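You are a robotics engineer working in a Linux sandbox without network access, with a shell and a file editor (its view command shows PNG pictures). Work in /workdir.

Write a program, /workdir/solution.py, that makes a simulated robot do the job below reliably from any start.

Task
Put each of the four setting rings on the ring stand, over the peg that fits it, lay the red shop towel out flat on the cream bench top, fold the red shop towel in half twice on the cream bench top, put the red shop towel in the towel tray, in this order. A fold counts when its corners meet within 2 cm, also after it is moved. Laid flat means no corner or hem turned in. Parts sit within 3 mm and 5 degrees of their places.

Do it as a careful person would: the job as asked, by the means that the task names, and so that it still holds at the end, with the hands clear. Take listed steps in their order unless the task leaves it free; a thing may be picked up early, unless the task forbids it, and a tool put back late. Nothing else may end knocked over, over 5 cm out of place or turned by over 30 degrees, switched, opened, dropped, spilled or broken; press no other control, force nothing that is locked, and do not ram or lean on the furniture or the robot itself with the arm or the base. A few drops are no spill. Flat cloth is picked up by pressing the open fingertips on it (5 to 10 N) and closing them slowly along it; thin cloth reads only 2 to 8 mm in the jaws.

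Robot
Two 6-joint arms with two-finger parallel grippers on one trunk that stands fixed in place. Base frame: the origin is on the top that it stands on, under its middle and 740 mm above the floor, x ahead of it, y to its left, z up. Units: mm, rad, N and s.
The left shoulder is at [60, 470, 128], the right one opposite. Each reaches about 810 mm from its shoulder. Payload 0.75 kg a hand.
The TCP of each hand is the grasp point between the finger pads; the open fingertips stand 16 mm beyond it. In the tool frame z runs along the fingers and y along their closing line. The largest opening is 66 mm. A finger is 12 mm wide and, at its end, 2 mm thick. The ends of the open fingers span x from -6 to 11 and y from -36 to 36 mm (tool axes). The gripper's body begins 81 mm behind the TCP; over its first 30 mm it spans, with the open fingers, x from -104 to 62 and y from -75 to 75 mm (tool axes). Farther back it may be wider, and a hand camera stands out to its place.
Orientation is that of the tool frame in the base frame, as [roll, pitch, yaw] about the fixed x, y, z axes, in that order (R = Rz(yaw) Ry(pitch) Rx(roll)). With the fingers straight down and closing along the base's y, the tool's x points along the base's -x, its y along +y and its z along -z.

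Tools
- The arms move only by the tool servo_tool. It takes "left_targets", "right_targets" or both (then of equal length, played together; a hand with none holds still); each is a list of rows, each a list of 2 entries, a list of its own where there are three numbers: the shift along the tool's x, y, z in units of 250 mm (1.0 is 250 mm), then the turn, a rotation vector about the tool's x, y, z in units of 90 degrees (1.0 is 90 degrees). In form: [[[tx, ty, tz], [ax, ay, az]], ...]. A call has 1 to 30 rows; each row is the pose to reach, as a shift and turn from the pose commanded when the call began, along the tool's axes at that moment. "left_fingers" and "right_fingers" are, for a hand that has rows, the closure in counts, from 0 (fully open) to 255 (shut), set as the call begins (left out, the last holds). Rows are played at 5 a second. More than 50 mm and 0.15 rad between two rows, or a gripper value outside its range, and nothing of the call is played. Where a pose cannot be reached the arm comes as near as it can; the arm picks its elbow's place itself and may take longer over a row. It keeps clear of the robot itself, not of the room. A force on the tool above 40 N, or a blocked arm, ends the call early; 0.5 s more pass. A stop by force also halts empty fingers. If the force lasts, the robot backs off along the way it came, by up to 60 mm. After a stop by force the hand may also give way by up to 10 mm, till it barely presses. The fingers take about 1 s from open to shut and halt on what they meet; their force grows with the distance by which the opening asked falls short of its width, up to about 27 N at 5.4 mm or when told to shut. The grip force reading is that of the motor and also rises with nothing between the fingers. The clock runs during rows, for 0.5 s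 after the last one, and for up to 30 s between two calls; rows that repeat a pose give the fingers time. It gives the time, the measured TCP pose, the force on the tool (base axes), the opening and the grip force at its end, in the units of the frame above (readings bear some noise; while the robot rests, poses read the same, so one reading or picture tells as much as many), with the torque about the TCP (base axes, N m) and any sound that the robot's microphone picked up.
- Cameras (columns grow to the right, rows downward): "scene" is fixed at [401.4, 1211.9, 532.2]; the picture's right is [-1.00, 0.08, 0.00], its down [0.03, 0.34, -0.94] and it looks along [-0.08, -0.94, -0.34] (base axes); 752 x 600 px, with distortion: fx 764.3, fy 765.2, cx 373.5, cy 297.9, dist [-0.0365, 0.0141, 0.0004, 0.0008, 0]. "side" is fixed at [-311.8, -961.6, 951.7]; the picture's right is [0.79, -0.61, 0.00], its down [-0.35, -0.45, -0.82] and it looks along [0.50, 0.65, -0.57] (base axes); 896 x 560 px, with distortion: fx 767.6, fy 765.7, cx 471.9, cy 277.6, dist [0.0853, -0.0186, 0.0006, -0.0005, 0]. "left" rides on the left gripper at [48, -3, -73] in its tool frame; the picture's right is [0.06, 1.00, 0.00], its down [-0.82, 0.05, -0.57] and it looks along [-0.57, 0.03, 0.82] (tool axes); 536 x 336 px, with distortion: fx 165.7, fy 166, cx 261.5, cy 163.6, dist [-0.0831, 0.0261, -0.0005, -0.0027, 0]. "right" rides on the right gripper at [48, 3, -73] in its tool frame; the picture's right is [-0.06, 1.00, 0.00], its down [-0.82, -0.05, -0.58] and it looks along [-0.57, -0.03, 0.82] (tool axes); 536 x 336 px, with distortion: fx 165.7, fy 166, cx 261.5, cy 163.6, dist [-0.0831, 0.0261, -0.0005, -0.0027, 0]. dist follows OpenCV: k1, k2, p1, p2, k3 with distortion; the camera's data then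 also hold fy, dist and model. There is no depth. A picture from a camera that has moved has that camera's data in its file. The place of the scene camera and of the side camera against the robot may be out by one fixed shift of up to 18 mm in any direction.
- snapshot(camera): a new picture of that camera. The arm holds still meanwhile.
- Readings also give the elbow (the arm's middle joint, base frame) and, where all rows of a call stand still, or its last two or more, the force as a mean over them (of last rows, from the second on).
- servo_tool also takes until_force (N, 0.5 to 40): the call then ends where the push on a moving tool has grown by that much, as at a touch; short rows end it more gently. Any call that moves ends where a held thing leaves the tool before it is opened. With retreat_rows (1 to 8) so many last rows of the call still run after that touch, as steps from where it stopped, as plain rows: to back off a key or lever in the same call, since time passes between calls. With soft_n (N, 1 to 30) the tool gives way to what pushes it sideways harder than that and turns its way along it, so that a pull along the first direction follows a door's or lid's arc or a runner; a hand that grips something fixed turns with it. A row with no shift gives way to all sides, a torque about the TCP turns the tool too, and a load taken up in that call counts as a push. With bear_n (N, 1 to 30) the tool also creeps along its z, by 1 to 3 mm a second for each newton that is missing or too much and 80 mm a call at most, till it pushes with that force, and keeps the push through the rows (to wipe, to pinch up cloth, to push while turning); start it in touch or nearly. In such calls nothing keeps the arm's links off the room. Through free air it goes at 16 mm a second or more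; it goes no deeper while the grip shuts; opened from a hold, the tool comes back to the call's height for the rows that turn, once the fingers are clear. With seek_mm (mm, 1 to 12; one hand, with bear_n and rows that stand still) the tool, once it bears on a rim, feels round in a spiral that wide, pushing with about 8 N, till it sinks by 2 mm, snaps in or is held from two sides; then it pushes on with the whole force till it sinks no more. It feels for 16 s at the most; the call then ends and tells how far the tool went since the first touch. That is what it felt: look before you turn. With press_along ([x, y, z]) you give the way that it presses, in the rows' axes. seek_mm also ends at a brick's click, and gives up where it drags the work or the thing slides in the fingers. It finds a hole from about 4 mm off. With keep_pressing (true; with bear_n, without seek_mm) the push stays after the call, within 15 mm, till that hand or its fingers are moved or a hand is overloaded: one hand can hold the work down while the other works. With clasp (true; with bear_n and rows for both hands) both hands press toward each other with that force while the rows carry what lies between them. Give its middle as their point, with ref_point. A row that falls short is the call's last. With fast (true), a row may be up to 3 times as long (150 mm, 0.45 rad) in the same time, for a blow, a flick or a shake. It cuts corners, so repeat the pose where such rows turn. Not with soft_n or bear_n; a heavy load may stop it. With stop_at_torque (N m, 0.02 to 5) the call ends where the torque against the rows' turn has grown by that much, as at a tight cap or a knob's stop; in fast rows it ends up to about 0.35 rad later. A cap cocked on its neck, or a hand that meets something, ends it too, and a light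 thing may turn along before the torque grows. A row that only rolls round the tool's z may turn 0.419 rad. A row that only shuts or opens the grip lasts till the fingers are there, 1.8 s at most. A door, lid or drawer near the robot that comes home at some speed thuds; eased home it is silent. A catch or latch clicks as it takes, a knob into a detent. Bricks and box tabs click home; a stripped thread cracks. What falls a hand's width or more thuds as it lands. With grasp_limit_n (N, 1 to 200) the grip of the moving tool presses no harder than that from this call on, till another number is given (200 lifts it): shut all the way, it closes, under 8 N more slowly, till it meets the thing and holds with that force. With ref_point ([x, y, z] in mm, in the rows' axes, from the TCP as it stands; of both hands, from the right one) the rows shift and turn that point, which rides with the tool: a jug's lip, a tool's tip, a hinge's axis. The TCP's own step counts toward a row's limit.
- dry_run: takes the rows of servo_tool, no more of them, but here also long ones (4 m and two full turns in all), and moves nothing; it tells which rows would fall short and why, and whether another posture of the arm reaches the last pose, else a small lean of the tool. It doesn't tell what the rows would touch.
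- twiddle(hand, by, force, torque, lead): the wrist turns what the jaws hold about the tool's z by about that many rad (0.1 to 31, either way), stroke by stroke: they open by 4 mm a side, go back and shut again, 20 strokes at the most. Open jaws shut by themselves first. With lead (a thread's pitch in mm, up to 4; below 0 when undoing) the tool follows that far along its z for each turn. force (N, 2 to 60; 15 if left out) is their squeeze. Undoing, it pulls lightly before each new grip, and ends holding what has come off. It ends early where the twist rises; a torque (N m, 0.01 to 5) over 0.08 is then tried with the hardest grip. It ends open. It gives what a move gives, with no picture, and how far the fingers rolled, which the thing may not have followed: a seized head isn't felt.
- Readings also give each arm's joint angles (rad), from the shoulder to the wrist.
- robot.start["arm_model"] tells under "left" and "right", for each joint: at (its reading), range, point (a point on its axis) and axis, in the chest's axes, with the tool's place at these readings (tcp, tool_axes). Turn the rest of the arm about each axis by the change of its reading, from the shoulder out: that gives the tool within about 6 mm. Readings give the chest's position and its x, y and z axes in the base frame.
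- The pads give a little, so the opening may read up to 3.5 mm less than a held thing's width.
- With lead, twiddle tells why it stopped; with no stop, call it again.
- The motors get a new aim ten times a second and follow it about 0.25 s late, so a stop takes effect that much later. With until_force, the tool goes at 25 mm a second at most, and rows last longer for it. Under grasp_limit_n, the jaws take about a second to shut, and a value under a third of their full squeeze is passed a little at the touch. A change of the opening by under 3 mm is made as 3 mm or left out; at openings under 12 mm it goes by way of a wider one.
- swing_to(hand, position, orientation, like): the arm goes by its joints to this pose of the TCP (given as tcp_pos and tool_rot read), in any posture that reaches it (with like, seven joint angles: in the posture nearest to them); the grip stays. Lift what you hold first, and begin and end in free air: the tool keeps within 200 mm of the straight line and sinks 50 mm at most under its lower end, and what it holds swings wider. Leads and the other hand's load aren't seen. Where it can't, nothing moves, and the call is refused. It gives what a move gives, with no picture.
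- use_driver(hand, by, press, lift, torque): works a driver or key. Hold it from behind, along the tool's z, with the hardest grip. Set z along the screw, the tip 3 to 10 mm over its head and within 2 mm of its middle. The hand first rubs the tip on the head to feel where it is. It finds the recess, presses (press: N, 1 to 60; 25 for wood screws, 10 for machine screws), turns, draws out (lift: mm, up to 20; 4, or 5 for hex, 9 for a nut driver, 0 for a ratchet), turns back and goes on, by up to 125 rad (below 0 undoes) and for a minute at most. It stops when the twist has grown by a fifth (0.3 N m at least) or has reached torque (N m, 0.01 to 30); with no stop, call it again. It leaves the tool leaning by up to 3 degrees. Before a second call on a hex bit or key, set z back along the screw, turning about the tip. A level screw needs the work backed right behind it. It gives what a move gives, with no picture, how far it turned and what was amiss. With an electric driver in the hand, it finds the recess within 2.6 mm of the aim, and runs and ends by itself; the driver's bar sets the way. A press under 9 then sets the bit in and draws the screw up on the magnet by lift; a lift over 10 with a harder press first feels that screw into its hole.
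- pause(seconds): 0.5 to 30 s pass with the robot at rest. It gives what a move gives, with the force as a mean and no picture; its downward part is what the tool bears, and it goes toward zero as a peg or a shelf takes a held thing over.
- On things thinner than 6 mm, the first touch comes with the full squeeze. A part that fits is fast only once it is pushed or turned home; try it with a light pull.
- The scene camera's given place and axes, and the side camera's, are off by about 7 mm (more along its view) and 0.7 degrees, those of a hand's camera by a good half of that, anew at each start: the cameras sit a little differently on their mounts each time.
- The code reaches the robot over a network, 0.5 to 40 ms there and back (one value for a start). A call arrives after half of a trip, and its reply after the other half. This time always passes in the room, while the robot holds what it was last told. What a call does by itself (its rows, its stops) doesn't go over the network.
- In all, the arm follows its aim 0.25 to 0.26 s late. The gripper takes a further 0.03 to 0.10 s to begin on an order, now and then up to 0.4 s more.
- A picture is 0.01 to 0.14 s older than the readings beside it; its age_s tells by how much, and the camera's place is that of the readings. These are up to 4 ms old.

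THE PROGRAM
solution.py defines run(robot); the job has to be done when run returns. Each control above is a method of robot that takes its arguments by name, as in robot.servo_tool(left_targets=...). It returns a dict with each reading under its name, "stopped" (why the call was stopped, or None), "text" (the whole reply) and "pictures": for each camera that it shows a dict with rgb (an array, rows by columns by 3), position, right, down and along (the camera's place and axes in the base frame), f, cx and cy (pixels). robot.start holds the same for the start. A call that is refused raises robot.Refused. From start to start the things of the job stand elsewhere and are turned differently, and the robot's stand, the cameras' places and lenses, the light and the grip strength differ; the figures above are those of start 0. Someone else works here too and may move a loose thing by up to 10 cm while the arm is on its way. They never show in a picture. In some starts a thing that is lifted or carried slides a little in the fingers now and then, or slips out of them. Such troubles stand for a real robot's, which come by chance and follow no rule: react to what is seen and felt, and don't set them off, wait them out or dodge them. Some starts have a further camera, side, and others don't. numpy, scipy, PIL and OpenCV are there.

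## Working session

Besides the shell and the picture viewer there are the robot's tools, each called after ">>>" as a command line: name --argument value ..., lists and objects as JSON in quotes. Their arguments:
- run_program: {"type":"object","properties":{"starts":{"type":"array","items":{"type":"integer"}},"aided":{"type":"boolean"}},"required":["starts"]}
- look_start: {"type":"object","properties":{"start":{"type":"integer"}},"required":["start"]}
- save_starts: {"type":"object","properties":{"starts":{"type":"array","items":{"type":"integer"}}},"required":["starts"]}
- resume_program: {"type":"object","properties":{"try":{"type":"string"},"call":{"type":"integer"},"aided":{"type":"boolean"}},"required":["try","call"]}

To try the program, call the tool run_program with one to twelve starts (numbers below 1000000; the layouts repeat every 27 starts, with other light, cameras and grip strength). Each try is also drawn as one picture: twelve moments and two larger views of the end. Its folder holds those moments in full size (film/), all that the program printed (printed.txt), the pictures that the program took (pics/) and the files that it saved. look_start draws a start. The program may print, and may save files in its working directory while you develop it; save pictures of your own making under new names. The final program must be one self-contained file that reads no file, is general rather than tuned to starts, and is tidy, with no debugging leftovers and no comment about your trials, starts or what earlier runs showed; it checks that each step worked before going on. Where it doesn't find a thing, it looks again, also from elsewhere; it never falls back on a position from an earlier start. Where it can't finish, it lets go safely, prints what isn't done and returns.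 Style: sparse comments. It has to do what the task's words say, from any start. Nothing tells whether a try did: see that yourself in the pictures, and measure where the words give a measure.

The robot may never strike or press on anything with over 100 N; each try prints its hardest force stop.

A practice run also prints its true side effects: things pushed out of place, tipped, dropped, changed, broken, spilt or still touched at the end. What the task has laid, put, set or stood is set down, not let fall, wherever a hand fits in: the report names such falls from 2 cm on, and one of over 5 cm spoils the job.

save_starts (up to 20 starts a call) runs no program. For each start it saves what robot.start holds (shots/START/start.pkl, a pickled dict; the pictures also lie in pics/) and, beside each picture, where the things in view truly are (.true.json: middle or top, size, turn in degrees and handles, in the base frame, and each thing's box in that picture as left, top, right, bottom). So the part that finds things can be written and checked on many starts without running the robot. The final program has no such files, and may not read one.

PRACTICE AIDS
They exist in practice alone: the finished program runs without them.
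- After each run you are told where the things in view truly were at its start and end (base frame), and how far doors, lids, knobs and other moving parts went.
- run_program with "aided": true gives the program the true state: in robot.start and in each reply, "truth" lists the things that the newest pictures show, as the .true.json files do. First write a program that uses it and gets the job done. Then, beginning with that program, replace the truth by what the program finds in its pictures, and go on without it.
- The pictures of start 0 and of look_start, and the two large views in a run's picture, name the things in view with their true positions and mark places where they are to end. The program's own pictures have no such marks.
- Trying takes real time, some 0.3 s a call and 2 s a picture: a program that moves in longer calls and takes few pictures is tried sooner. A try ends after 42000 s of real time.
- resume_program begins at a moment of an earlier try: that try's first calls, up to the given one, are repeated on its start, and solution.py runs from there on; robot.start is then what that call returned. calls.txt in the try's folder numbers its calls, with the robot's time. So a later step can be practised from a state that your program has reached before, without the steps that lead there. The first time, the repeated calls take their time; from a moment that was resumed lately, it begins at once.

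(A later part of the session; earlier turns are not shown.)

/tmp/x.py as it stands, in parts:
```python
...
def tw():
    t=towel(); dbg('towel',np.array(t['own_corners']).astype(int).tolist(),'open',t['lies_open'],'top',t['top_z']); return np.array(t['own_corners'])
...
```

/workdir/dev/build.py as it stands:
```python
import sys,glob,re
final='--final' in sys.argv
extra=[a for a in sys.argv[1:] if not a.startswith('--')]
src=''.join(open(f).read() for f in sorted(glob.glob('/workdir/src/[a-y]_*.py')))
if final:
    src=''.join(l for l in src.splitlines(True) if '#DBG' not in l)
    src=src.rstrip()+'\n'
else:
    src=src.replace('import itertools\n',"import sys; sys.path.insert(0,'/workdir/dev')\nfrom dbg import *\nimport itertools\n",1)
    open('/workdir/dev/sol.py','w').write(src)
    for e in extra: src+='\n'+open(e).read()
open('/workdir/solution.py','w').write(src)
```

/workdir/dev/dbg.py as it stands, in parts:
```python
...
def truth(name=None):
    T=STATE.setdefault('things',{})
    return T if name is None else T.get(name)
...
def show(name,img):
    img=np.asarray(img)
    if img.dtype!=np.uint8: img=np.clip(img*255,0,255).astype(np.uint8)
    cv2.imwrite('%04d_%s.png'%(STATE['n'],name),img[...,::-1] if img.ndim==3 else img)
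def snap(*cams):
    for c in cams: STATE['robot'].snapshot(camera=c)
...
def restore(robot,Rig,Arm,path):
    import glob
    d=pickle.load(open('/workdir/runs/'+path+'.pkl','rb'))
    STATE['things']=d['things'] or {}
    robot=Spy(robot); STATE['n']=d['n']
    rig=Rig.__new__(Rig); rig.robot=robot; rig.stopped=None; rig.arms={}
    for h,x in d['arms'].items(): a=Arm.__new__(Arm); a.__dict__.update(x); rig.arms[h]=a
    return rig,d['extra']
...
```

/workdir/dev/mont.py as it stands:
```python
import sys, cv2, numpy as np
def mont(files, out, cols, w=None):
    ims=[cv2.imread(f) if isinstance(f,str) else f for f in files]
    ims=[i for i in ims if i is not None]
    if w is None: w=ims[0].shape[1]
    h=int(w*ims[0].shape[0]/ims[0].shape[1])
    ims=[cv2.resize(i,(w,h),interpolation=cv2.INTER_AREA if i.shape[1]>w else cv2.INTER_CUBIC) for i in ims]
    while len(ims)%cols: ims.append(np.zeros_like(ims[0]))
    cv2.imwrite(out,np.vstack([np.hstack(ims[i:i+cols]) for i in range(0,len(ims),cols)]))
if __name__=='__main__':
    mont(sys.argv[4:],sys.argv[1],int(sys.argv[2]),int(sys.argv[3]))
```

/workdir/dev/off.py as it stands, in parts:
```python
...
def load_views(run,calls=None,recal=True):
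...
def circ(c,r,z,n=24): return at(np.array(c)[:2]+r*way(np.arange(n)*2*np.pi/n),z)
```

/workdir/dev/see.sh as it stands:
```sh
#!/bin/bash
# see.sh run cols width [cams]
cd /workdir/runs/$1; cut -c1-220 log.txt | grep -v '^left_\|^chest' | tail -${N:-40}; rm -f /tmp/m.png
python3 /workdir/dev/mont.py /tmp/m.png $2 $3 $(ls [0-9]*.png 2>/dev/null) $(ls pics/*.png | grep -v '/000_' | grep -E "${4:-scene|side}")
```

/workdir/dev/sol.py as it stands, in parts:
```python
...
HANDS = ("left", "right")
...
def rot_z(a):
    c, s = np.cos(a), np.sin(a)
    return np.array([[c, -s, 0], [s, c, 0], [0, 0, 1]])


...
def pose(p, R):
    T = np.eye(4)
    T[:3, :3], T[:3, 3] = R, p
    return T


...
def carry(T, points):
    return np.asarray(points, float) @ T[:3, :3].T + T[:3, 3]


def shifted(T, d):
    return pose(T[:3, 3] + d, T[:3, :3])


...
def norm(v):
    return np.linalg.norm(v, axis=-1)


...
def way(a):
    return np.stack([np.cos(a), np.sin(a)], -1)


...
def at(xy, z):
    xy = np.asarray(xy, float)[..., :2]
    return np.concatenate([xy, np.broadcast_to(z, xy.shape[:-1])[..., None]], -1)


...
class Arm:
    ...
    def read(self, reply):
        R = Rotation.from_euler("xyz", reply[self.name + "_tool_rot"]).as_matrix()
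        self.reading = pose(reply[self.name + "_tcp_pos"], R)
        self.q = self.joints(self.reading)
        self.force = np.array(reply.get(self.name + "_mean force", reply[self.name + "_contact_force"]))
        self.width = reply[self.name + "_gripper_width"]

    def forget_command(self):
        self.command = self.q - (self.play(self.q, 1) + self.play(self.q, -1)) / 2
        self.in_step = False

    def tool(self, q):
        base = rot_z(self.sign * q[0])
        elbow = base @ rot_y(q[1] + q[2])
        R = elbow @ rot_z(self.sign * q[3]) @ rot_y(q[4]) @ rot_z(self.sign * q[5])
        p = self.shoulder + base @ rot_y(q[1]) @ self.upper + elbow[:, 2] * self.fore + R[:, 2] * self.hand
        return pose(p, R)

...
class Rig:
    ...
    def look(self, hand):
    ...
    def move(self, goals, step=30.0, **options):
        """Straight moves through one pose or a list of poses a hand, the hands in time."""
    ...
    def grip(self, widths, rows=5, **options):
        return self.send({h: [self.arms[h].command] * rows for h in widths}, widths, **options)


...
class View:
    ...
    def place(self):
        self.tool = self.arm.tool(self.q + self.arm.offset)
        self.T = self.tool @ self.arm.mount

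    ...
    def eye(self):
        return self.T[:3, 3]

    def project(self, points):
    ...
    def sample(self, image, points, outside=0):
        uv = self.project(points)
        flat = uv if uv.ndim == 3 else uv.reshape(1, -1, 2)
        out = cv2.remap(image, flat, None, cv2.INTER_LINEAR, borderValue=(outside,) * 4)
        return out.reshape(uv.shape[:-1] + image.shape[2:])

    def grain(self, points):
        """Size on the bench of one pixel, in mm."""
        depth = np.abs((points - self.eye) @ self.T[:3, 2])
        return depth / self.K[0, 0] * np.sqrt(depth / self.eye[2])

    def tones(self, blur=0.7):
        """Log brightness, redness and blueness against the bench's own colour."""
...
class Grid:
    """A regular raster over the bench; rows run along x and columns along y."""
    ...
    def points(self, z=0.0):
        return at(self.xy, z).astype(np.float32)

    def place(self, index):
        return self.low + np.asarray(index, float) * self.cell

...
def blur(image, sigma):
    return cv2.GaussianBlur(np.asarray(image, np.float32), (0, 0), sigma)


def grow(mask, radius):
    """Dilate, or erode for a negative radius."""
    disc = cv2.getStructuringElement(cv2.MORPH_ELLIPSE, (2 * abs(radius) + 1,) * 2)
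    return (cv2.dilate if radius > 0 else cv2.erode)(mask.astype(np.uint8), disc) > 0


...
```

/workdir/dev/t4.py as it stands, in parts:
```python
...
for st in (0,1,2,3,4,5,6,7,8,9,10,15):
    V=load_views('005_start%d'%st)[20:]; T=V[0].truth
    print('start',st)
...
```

>>> resume_program --try "013_start10" --call 181 --aided true

```text
start 10: the program ran to its end; ended at 444 s after 121 calls; force stops 0; side effects: none; picture: runs/017_start10/film.png
truly, at the start (base frame, mm): ring stand middle [523.0, 306.0, 21.0], turned 7.0 degrees; tiny setting ring middle [628.0, -235.0, 8.0], turned -108.0 degrees; small setting ring middle [564.0, -315.0, 8.0], turned 28.0 degrees; middle setting ring middle [498.0, -215.0, 8.0], turned 88.0 degrees; large setting ring middle [581.0, -113.0, 8.0], turned 62.0 degrees; red shop towel middle [303.0, 429.0, 20.0], its own corners [[286.0, 424.0, 1.0], [237.0, 378.0, 16.0], [253.0, 390.0, 19.0], [338.0, 532.0, 1.0]], 22% lying open; cream bench top top [335.0, 30.0, 0.0], turned -90.0 degrees; towel tray top [320.0, -320.0, 4.0], turned -90.0 degrees; towel tray middle [320.0, -320.0, 15.0], turned -90.0 degrees
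truly, at the end (base frame, mm): ring stand middle [521.0, 312.0, 21.0], turned 4.0 degrees; tiny setting ring middle [628.0, -235.0, 8.0], turned -108.0 degrees; small setting ring middle [564.0, -315.0, 8.0], turned 28.0 degrees; middle setting ring middle [498.0, -215.0, 8.0], turned 88.0 degrees; large setting ring middle [581.0, -113.0, 8.0], turned 62.0 degrees; red shop towel middle [410.0, 152.0, 5.0], its own corners [[415.0, -60.0, 1.0], [591.0, 182.0, 1.0], [490.0, 273.0, 1.0], [213.0, 183.0, 1.0]], 75% lying open; cream bench top top [335.0, 30.0, 0.0], turned -90.0 degrees; towel tray top [319.0, -331.0, 4.0], turned -92.0 degrees; towel tray middle [319.0, -331.0, 15.0], turned -92.0 degrees
```

```bash
/workdir/dev/see.sh 017_start10 10 190 'none'
```

```text
[194 300s] 50 tilt 2.85 [ 0.37 15.9   1.5   0.41  8.    1.6   1.59  9.41] | w 2.00 2.00 dt 2.10 ff 32.50 33.70 moved -10.71 sink -4.45 open 0.92 17.00
[206 313s] 84 tilt 3.11 [ 0.45 10.    1.5   0.45 10.2   1.5   1.43 11.68] | w 2.30 2.30 dt 2.20 ff 33.20 32.80 moved -9.65 sink -7.83 open 0.96 15.00
[218 328s] 118 tilt 1.81 [ 0.37 14.7   1.5   0.36  9.6   1.5   1.59  8.22] | w 2.00 2.00 dt 2.20 ff 33.50 32.60 moved -13.65 sink -21.99 open 0.94 16.00
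[230 346s] 152 tilt 2.06 [1.69 8.2  1.5  1.74 8.5  1.5  1.6  8.55] | w 2.30 2.30 dt 6.30 ff 13.60 13.70 moved -1.93 sink -24.10 open 0.94 22.00
[242 365s] 186 tilt -7.64 [2.92 5.4  1.5  3.11 8.7  1.5  2.8  7.37] | w 0.00 0.00 dt 1.90 ff 22.80 22.80 moved -6.42 sink 6.76 open 0.95 17.00
[254 384s] 50 tilt 2.90 [ 1.8   8.    1.6   1.8   9.1   1.5   2.01 13.12] | w 2.60 2.60 dt 3.70 ff 7.50 7.50 moved -84.81 sink -4.34 open 0.77 41.00
[266 399s] 84 tilt 2.74 [ 2.14  7.    1.6   2.11 11.1   1.5   2.12  8.15] | w 14.50 3.30 dt 3.30 ff 3.10 33.30 moved 0.15 sink -0.97 open 0.77 48.00
[278 414s] 118 tilt 4.40 [ 3.5   2.6   1.5   1.98 14.3   1.6   2.3  11.21] | w 9.20 2.60 dt 3.90 ff 3.70 13.90 moved -1.95 sink 1.47 open 0.76 45.00
[290 430s] 152 tilt 2.11 [ 1.31 20.8   2.    1.56  7.4   1.5   1.94  9.14] | w 1.70 1.70 dt 4.40 ff 8.20 7.60 moved 0.18 sink 3.47 open 0.75 37.00
[302 444s] 186 tilt 2.03 [ 1.63 13.5   1.5   1.97  6.    1.5   1.46 11.6 ] | w 0.00 0.00 dt 4.00 ff 3.90 3.90 moved 4.35 sink 1.20 open 0.75 38.00
```

View /tmp/m.png

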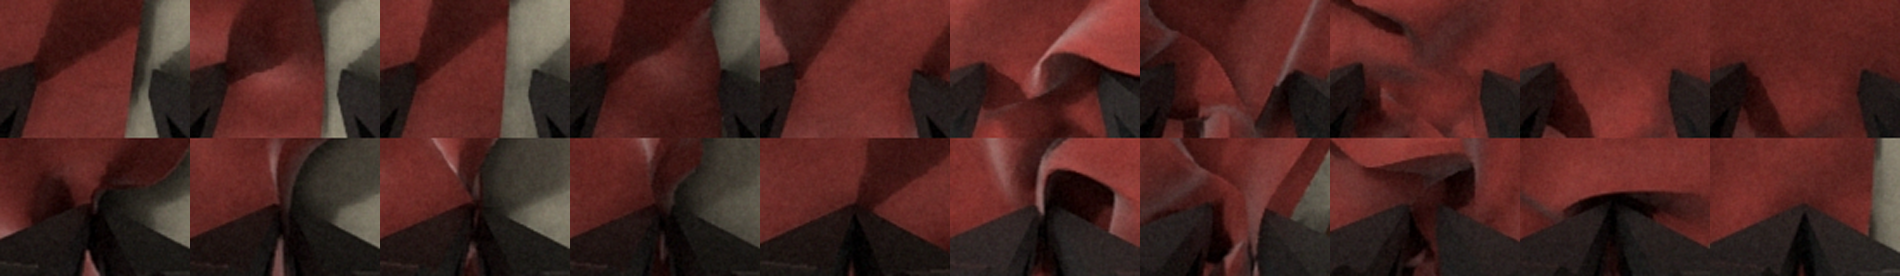

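```bash
cd /workdir/dev; sed -n '125,133p' ../runs/011_start10/calls.txt; cat > x_c12.py <<'E'
def run(robot):
    rig,_=restore(robot,Rig,Arm,'011_start10/ck_125'); 
    for a in rig.arms.values(): a.read(robot.start); a.forget_command()
    def pic(n):
        for h in HANDS: v=rig.look(h); show(n+h,cv2.resize(v.rgb[40:260,151:371],None,fx=2,fy=2,interpolation=cv2.INTER_CUBIC))
        tw()
    pic('a'); rig.grip({h:30 for h in HANDS}); pic('b'); rig.move({h:shifted(rig.arms[h].true,[0,0,30]) for h in HANDS}); pic('c')
    rig.move({h:shifted(rig.arms[h].true,[0,0,70]) for h in HANDS}); pic('d'); snap('scene'); rig.grip({h:66 for h in HANDS}); pic('e')
E
cat xlib.py x_c12.py > /tmp/x.py; python3 build.py /tmp/x.py
```

```text
125 179.1 s snapshot
126 184.1 s servo_tool
127 184.1 s snapshot
128 186.0 s servo_tool
129 187.5 s servo_tool
130 188.4 s servo_tool
131 189.2 s swing_to
132 193.1 s servo_tool
133 194.0 s servo_tool
```

>>> resume_program --try "011_start10" --call 127 --aided true

```text
start 10: the program ran to its end; ended at 191 s after 15 calls; force stops 0; side effects: none; picture: runs/018_start10/film.png
truly, at the start (base frame, mm): ring stand middle [523.0, 306.0, 21.0], turned 7.0 degrees; tiny setting ring middle [628.0, -235.0, 8.0], turned -108.0 degrees; small setting ring middle [564.0, -315.0, 8.0], turned 28.0 degrees; middle setting ring middle [498.0, -215.0, 8.0], turned 88.0 degrees; large setting ring middle [581.0, -113.0, 8.0], turned 62.0 degrees; red shop towel middle [303.0, 429.0, 20.0], its own corners [[286.0, 424.0, 1.0], [237.0, 378.0, 16.0], [253.0, 390.0, 19.0], [338.0, 532.0, 1.0]], 22% lying open; cream bench top top [335.0, 30.0, 0.0], turned -90.0 degrees; towel tray top [320.0, -320.0, 4.0], turned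 -90.0 degrees; towel tray middle [320.0, -320.0, 15.0], turned -90.0 degrees
truly, at the end (base frame, mm): ring stand middle [523.0, 306.0, 21.0], turned 7.0 degrees; tiny setting ring middle [628.0, -235.0, 8.0], turned -108.0 degrees; small setting ring middle [564.0, -315.0, 8.0], turned 28.0 degrees; middle setting ring middle [498.0, -215.0, 8.0], turned 88.0 degrees; large setting ring middle [581.0, -113.0, 8.0], turned 62.0 degrees; red shop towel middle [391.0, 88.0, 10.0], its own corners [[254.0, 30.0, 4.0], [535.0, -10.0, 1.0], [453.0, 83.0, 1.0], [434.0, 212.0, 1.0]], 40% lying open; cream bench top top [335.0, 30.0, 0.0], turned -90.0 degrees; towel tray top [319.0, -330.0, 4.0], turned -92.0 degrees; towel tray middle [319.0, -330.0, 15.0], turned -92.0 degrees
```

```bash
/workdir/dev/see.sh 018_start10 6 300 'scene'
```

```text
[127 184s] towel [[258, 3, 5], [428, -209, 0], [458, -25, 3], [431, 210, 2]] open 0.39 top 26.00
[130 186s] towel [[254, 30, 4], [535, -10, 1], [453, 83, 1], [438, 208, 1]] open 0.40 top 39.00
[133 187s] towel [[254, 30, 4], [535, -10, 1], [453, 83, 1], [434, 212, 1]] open 0.40 top 40.00
[136 189s] towel [[254, 30, 4], [535, -10, 1], [453, 83, 1], [434, 212, 1]] open 0.40 top 40.00
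[140 191s] towel [[254, 30, 4], [535, -10, 1], [453, 83, 1], [434, 212, 1]] open 0.40 top 40.00
```

View /tmp/m.png

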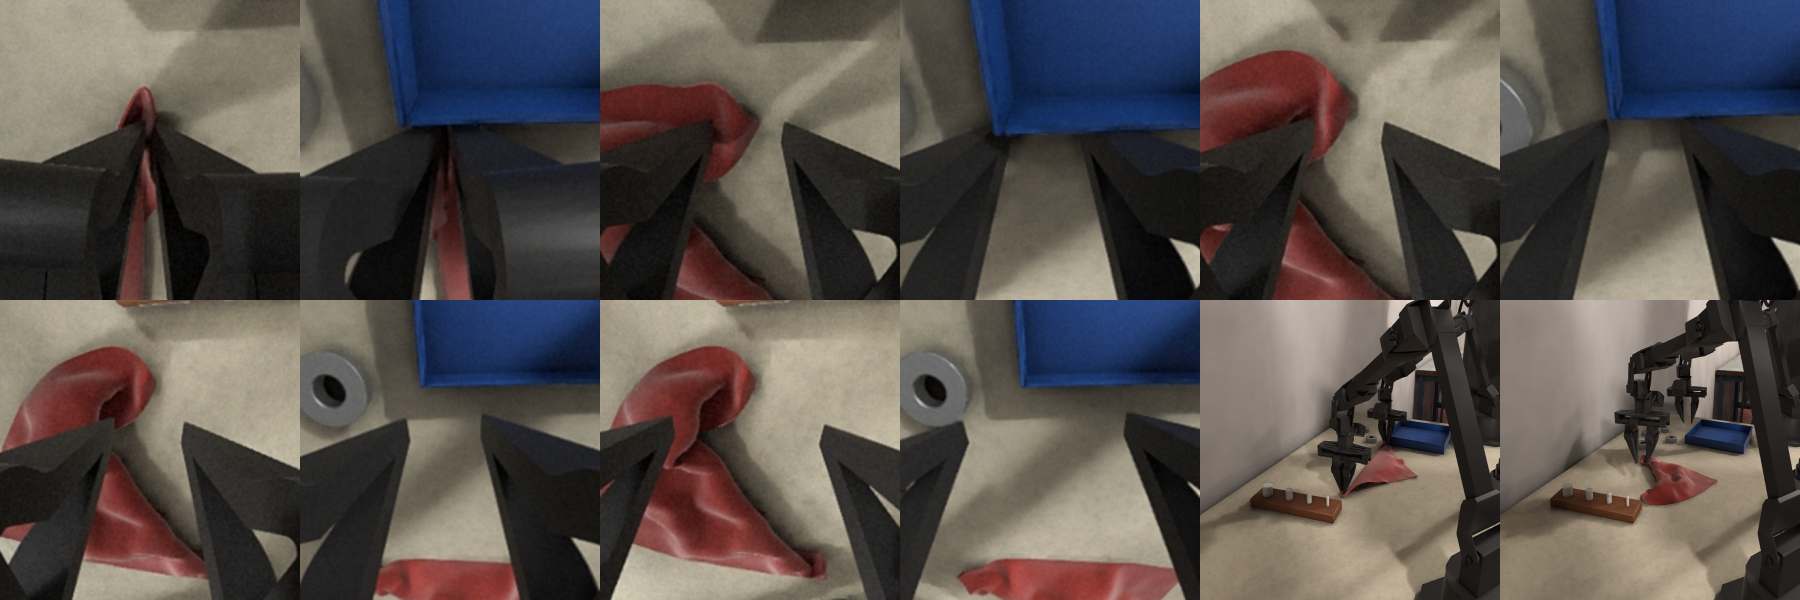

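```bash
cd /workdir/dev; cat > t6.py <<'E'
from off import *
def edge_offsets(view, image, points, normals, reach):
    t=np.linspace(-reach-1.2,reach+1.2,41); step=t[1]-t[0]; k=max(1,int(round(0.9/step)))
    prof=view.sample(image,points[:,None]+at(normals,0)[:,None]*t[:,None],np.nan)
    fall=np.nan_to_num(prof[:,:-2*k]-prof[:,2*k:]); t=t[k:-k]
    i=np.clip(fall.argmax(1),1,len(t)-2); r=np.arange(len(i)); a,b,c=fall[r,i-1],fall[r,i],fall[r,i+1]
    return t[i]+step*np.clip(0.5*(a-c)/(a-2*b+c-1e-9),-1,1),b
def outline(v,x,g):
    h,top=g[0],42.0; S=pose(at(x[:2],0),rot_z(x[2])); P=[];N=[];K=[]
    n=way(np.arange(20)*np.pi/10); e=v.eye
    for j in range(4):
        c=carry(S,[g[1+j],0,0])[:2]; r=g[5+j]; cs=[(r,h),(r,top-g[9]),(r-g[9],top)]
        sup=np.array([((c-e[:2])@n.T+rr)/(e[2]-z) for rr,z in cs]); k=sup.argmax(0); cs=np.array(cs)[k]
        P.append(at(c+n*cs[:,:1],cs[:,1])); N.append(-n); K+=[j]*len(n)
    for nn,half,L in (((0,1),g[10],115),((0,-1),g[10],115),((1,0),g[11],30),((-1,0),g[11],30)):
        nn=np.array(nn,float); s=np.arange(-L,L+1,10); p=carry(S,at(nn*half+np.outer(s,[nn[1],nn[0]]),0)); nw=S[:2,:2]@nn
        p[:,2]=0 if (e-p[0])[:2]@nw>0 else h; P.append(p); N.append(np.tile(nw,(len(s),1))); K+=[4]*len(s)
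    return np.vstack(P),np.vstack(N),np.array(K)
for st in (0,1,2,3,4,5,6,7,8,10):
    V=load_views('005_start%d'%st); t=V[0].truth['ring stand']; c=np.array(t['centre'][:2])
    V=[v for v in V if v.arm.name=='left' and v.grain(at(c,20))<2.0 and 0<v.project(at(c,20))[1]<150]
    F=[]
    for v in V:
        T=v.tones(0.6); f=T[...,1]-T[...,2]; f[grow((T[...,0]<-1.1)&(f<0.2)|(T[...,1]+T[...,2]>0.6),2)]=np.nan; F.append(f)
    best=None
    for flip in (0,np.pi):
        p=np.r_[c,np.radians(t['yaw'])+flip,16,-90,-30,30,90,3.5,6.5,9.5,13.5,1.5,34,120]; p0=p.copy()
        for it,reach in enumerate((12,8,4,3,2,2,2)):
            D=[]
            for v,f in zip(V,F):
                P,N,K=outline(v,p[:3],p[3:]); o,s=edge_offsets(v,f,P,N,reach); Q=P+at(N*o[:,None],0); D.append((Q,N,s>0.15))
            def res(p):
                out=[]
                for v,(Q,N,ok) in zip(V,D):
                    P=outline(v,p[:3],p[3:])[0]; Qz=v.eye+(Q-v.eye)*((P[:,2]-v.eye[2])/(Q[:,2]-v.eye[2]))[:,None]
                    out.append(np.sum((P-Qz)[:,:2]*N,1)[ok])
                return np.r_[np.concatenate(out),(p-p0)[3:]*(30 if it<2 else 0.1),(p[4]+p[7]+p[5]+p[6])*0]
            r=least_squares(res,p,loss='soft_l1',f_scale=0.5); p=r.x
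        n=np.sum(np.abs(r.fun)<0.7)
        if best is None or n>best[0]: best=(n,len(r.fun),flip,p)
    print(st,len(V),best[:3],best[3][:2]-c,best[3][3:])
E
python3 t6.py
```

```text
0 6 (np.int64(487), 631, 0) [ 5.96 -9.58] [ 18.87 -92.59 -40.02  17.81  83.76   3.85   6.9    9.93  13.9    1.    33.01 118.79]
1 5 (np.int64(555), 673, 0) [6.38 1.53] [ 15.77 -92.73 -40.36  17.97  84.29   3.87   7.15  10.3   14.15   3.16  33.38 119.51]
2 8 (np.int64(710), 925, 0) [ 3.46 -2.62] [ 19.74 -92.13 -40.28  17.58  83.6    4.06   7.29  10.29  14.42   0.64  33.04 118.26]
3 7 (np.int64(525), 767, 0) [-0.61 -0.71] [ 20.29 -91.92 -39.9   18.02  84.23   3.87   7.15  10.21  14.42   0.77  32.66 118.14]
4 5 (np.int64(461), 580, 0) [0.89 5.87] [ 17.32 -91.94 -39.93  17.9   83.85   3.94   7.15  10.13  13.93   1.68  33.22 119.04]
5 8 (np.int64(720), 854, 3.141592653589793) [-3.02  1.87] [ 18.91 -83.69 -17.78  40.15  91.99  14.    10.13   7.22   3.97   0.94  33.03 118.8 ]
6 8 (np.int64(600), 845, 0) [ 0.55 -5.82] [ 19.51 -92.01 -39.97  17.76  83.94   4.45   7.71  10.54  14.31   0.97  32.45 118.45]
7 6 (np.int64(559), 747, 0) [ 9.17 -6.  ] [ 18.69 -92.82 -40.67  17.76  83.94   4.37   7.61  10.83  14.79   0.89  32.91 118.79]
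8 8 (np.int64(711), 901, 0) [ 3.71 -0.96] [ 19.11 -91.93 -39.96  18.03  83.91   3.97   7.1    9.96  13.97   0.85  32.92 118.78]
10 5 (np.int64(444), 574, 0) [-8.43 -0.27] [ 19.71 -86.09 -33.98  23.97  89.92   3.75   7.17  10.26  14.19   0.24  32.89 112.66]
```

```bash
cd /workdir/dev; cat > t7.py <<'E'
from off import *
def pr(n,L): L=np.array(L); print('%-10s'%n,len(L),*[np.percentile(L[:,k],[2,25,50,75,98]) for k in range(3)])
D={k:[] for k in ('ring','bore','wall','cloth','stand','peg','tray','bench','finger')}
for st in (0,1,2,3,4,5,6,7,8,9,10,15):
    V=load_views('005_start%d'%st); T=V[0].truth
    for v in V[20:24]:
        t=v.tones(0.7)
        for n,b in zip(('tiny','small','middle','large'),(4,7,10,14)):
            c=np.array(T[n+' setting ring']['centre']); R=T[n+' setting ring']['size'][0]/2
            if norm(v.tool[:2,3]+70*v.tool[:2,2]-c[:2])>15: continue
            G=Grid(c[:2]-30,c[:2]+30,1.0); top=v.sample(t,G.points(16)); m=blur(top[...,0],b*.7); i=np.unravel_index(m.argmin(),m.shape); c=G.place(i)
            D['ring'].append(np.median(v.sample(t,circ(c,(R+b)/2,16)),0)); D['bore'].append(v.sample(t,at(c,16)[None])[0])
    for v in V[:20]:
        t=v.tones(0.7)
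        for k,p in (('cloth',np.array(T['red shop towel']['centre'])+np.random.randn(20,3)*[20,20,0]),('tray',np.array(T['towel tray']['centre'])+np.random.uniform(-90,90,(20,3))*[1,1,0]),('bench',np.random.uniform([120,-120,0],[250,120,0],(20,3))),('stand',carry(pose(T['ring stand']['centre'],rot_z(np.radians(T['ring stand']['yaw']))),[[x,y,0] for x in(-66,-10,48) for y in(-18,18)]))):
            u=v.project(p); ok=(u[:,1]>5)&(u[:,1]<115)&(u[:,0]>60)&(u[:,0]<470)
            D[k]+=list(v.sample(t,p)[ok])
        D['finger']+=list(t[200:330:20,20:140:20].reshape(-1,3))
for k,L in D.items():
    if L: pr(k,L)
ims=[]
for st in (0,2,6,15):
    V=load_views('005_start%d'%st)[:20]; G=Grid((-100,-760),(800,760),2.0); acc=0; wt=1e-12; M={}
    for h in HANDS:
        M[h]=~grow(np.percentile([v.tones(1.0)[...,0] for v in V if v.arm.name==h],80,axis=0)<-0.95,4)
    for v in V:
        P=G.points(16); w=v.sample(M[v.arm.name].astype(np.float32),P)/v.grain(P)**6; acc=acc+v.sample(v.tones(),P)*w[...,None]; wt=wt+w
    t=acc/wt[...,None]; ims.append(np.clip(np.dstack([128+t[...,2]*300,200+t[...,0]*110,128+t[...,1]*300]),0,255).astype(np.uint8)[::-1,::-1])
    if st==6: cv2.imwrite('/tmp/m2.png',np.hstack([M[h]*255 for h in HANDS]))
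mont(ims,'/tmp/m.png',2)
E
python3 t7.py
```

```text
ring       48 [-0.44 -0.34 -0.29 -0.21 -0.07] [-0.06 -0.06 -0.05 -0.05 -0.04] [0.12 0.13 0.13 0.13 0.14]
bore       48 [-2.62 -2.07 -1.68 -1.38 -0.9 ] [-0.11 -0.05 -0.01  0.03  0.08] [-0.08 -0.    0.02  0.07  0.17]
cloth      431 [-1.35 -0.76 -0.61 -0.48 -0.23] [0.42 0.66 0.77 0.81 0.91] [0.03 0.05 0.06 0.08 0.11]
stand      260 [-1.03 -0.86 -0.8  -0.7   0.21] [0.   0.36 0.39 0.4  0.43] [-0.28 -0.25 -0.22 -0.19  0.07]
tray       669 [-1.12 -0.88 -0.77 -0.67 -0.53] [-0.67 -0.6  -0.57 -0.54 -0.46] [0.64 0.7  0.71 0.72 0.75]
bench      1169 [-0.05  0.01  0.04  0.1   0.24] [-0.01 -0.   -0.    0.    0.02] [-0.02 -0.    0.    0.01  0.03]
finger     10080 [-2.21 -1.66 -1.51 -1.18  0.21] [-0.08 -0.03 -0.01  0.01  0.09] [-0.01  0.07  0.09  0.11  0.16][ WARN:0@9.130] global loadsave.cpp:1063 imwrite_ Unsupported depth image for selected encoder is fallbacked to CV_8U.
```

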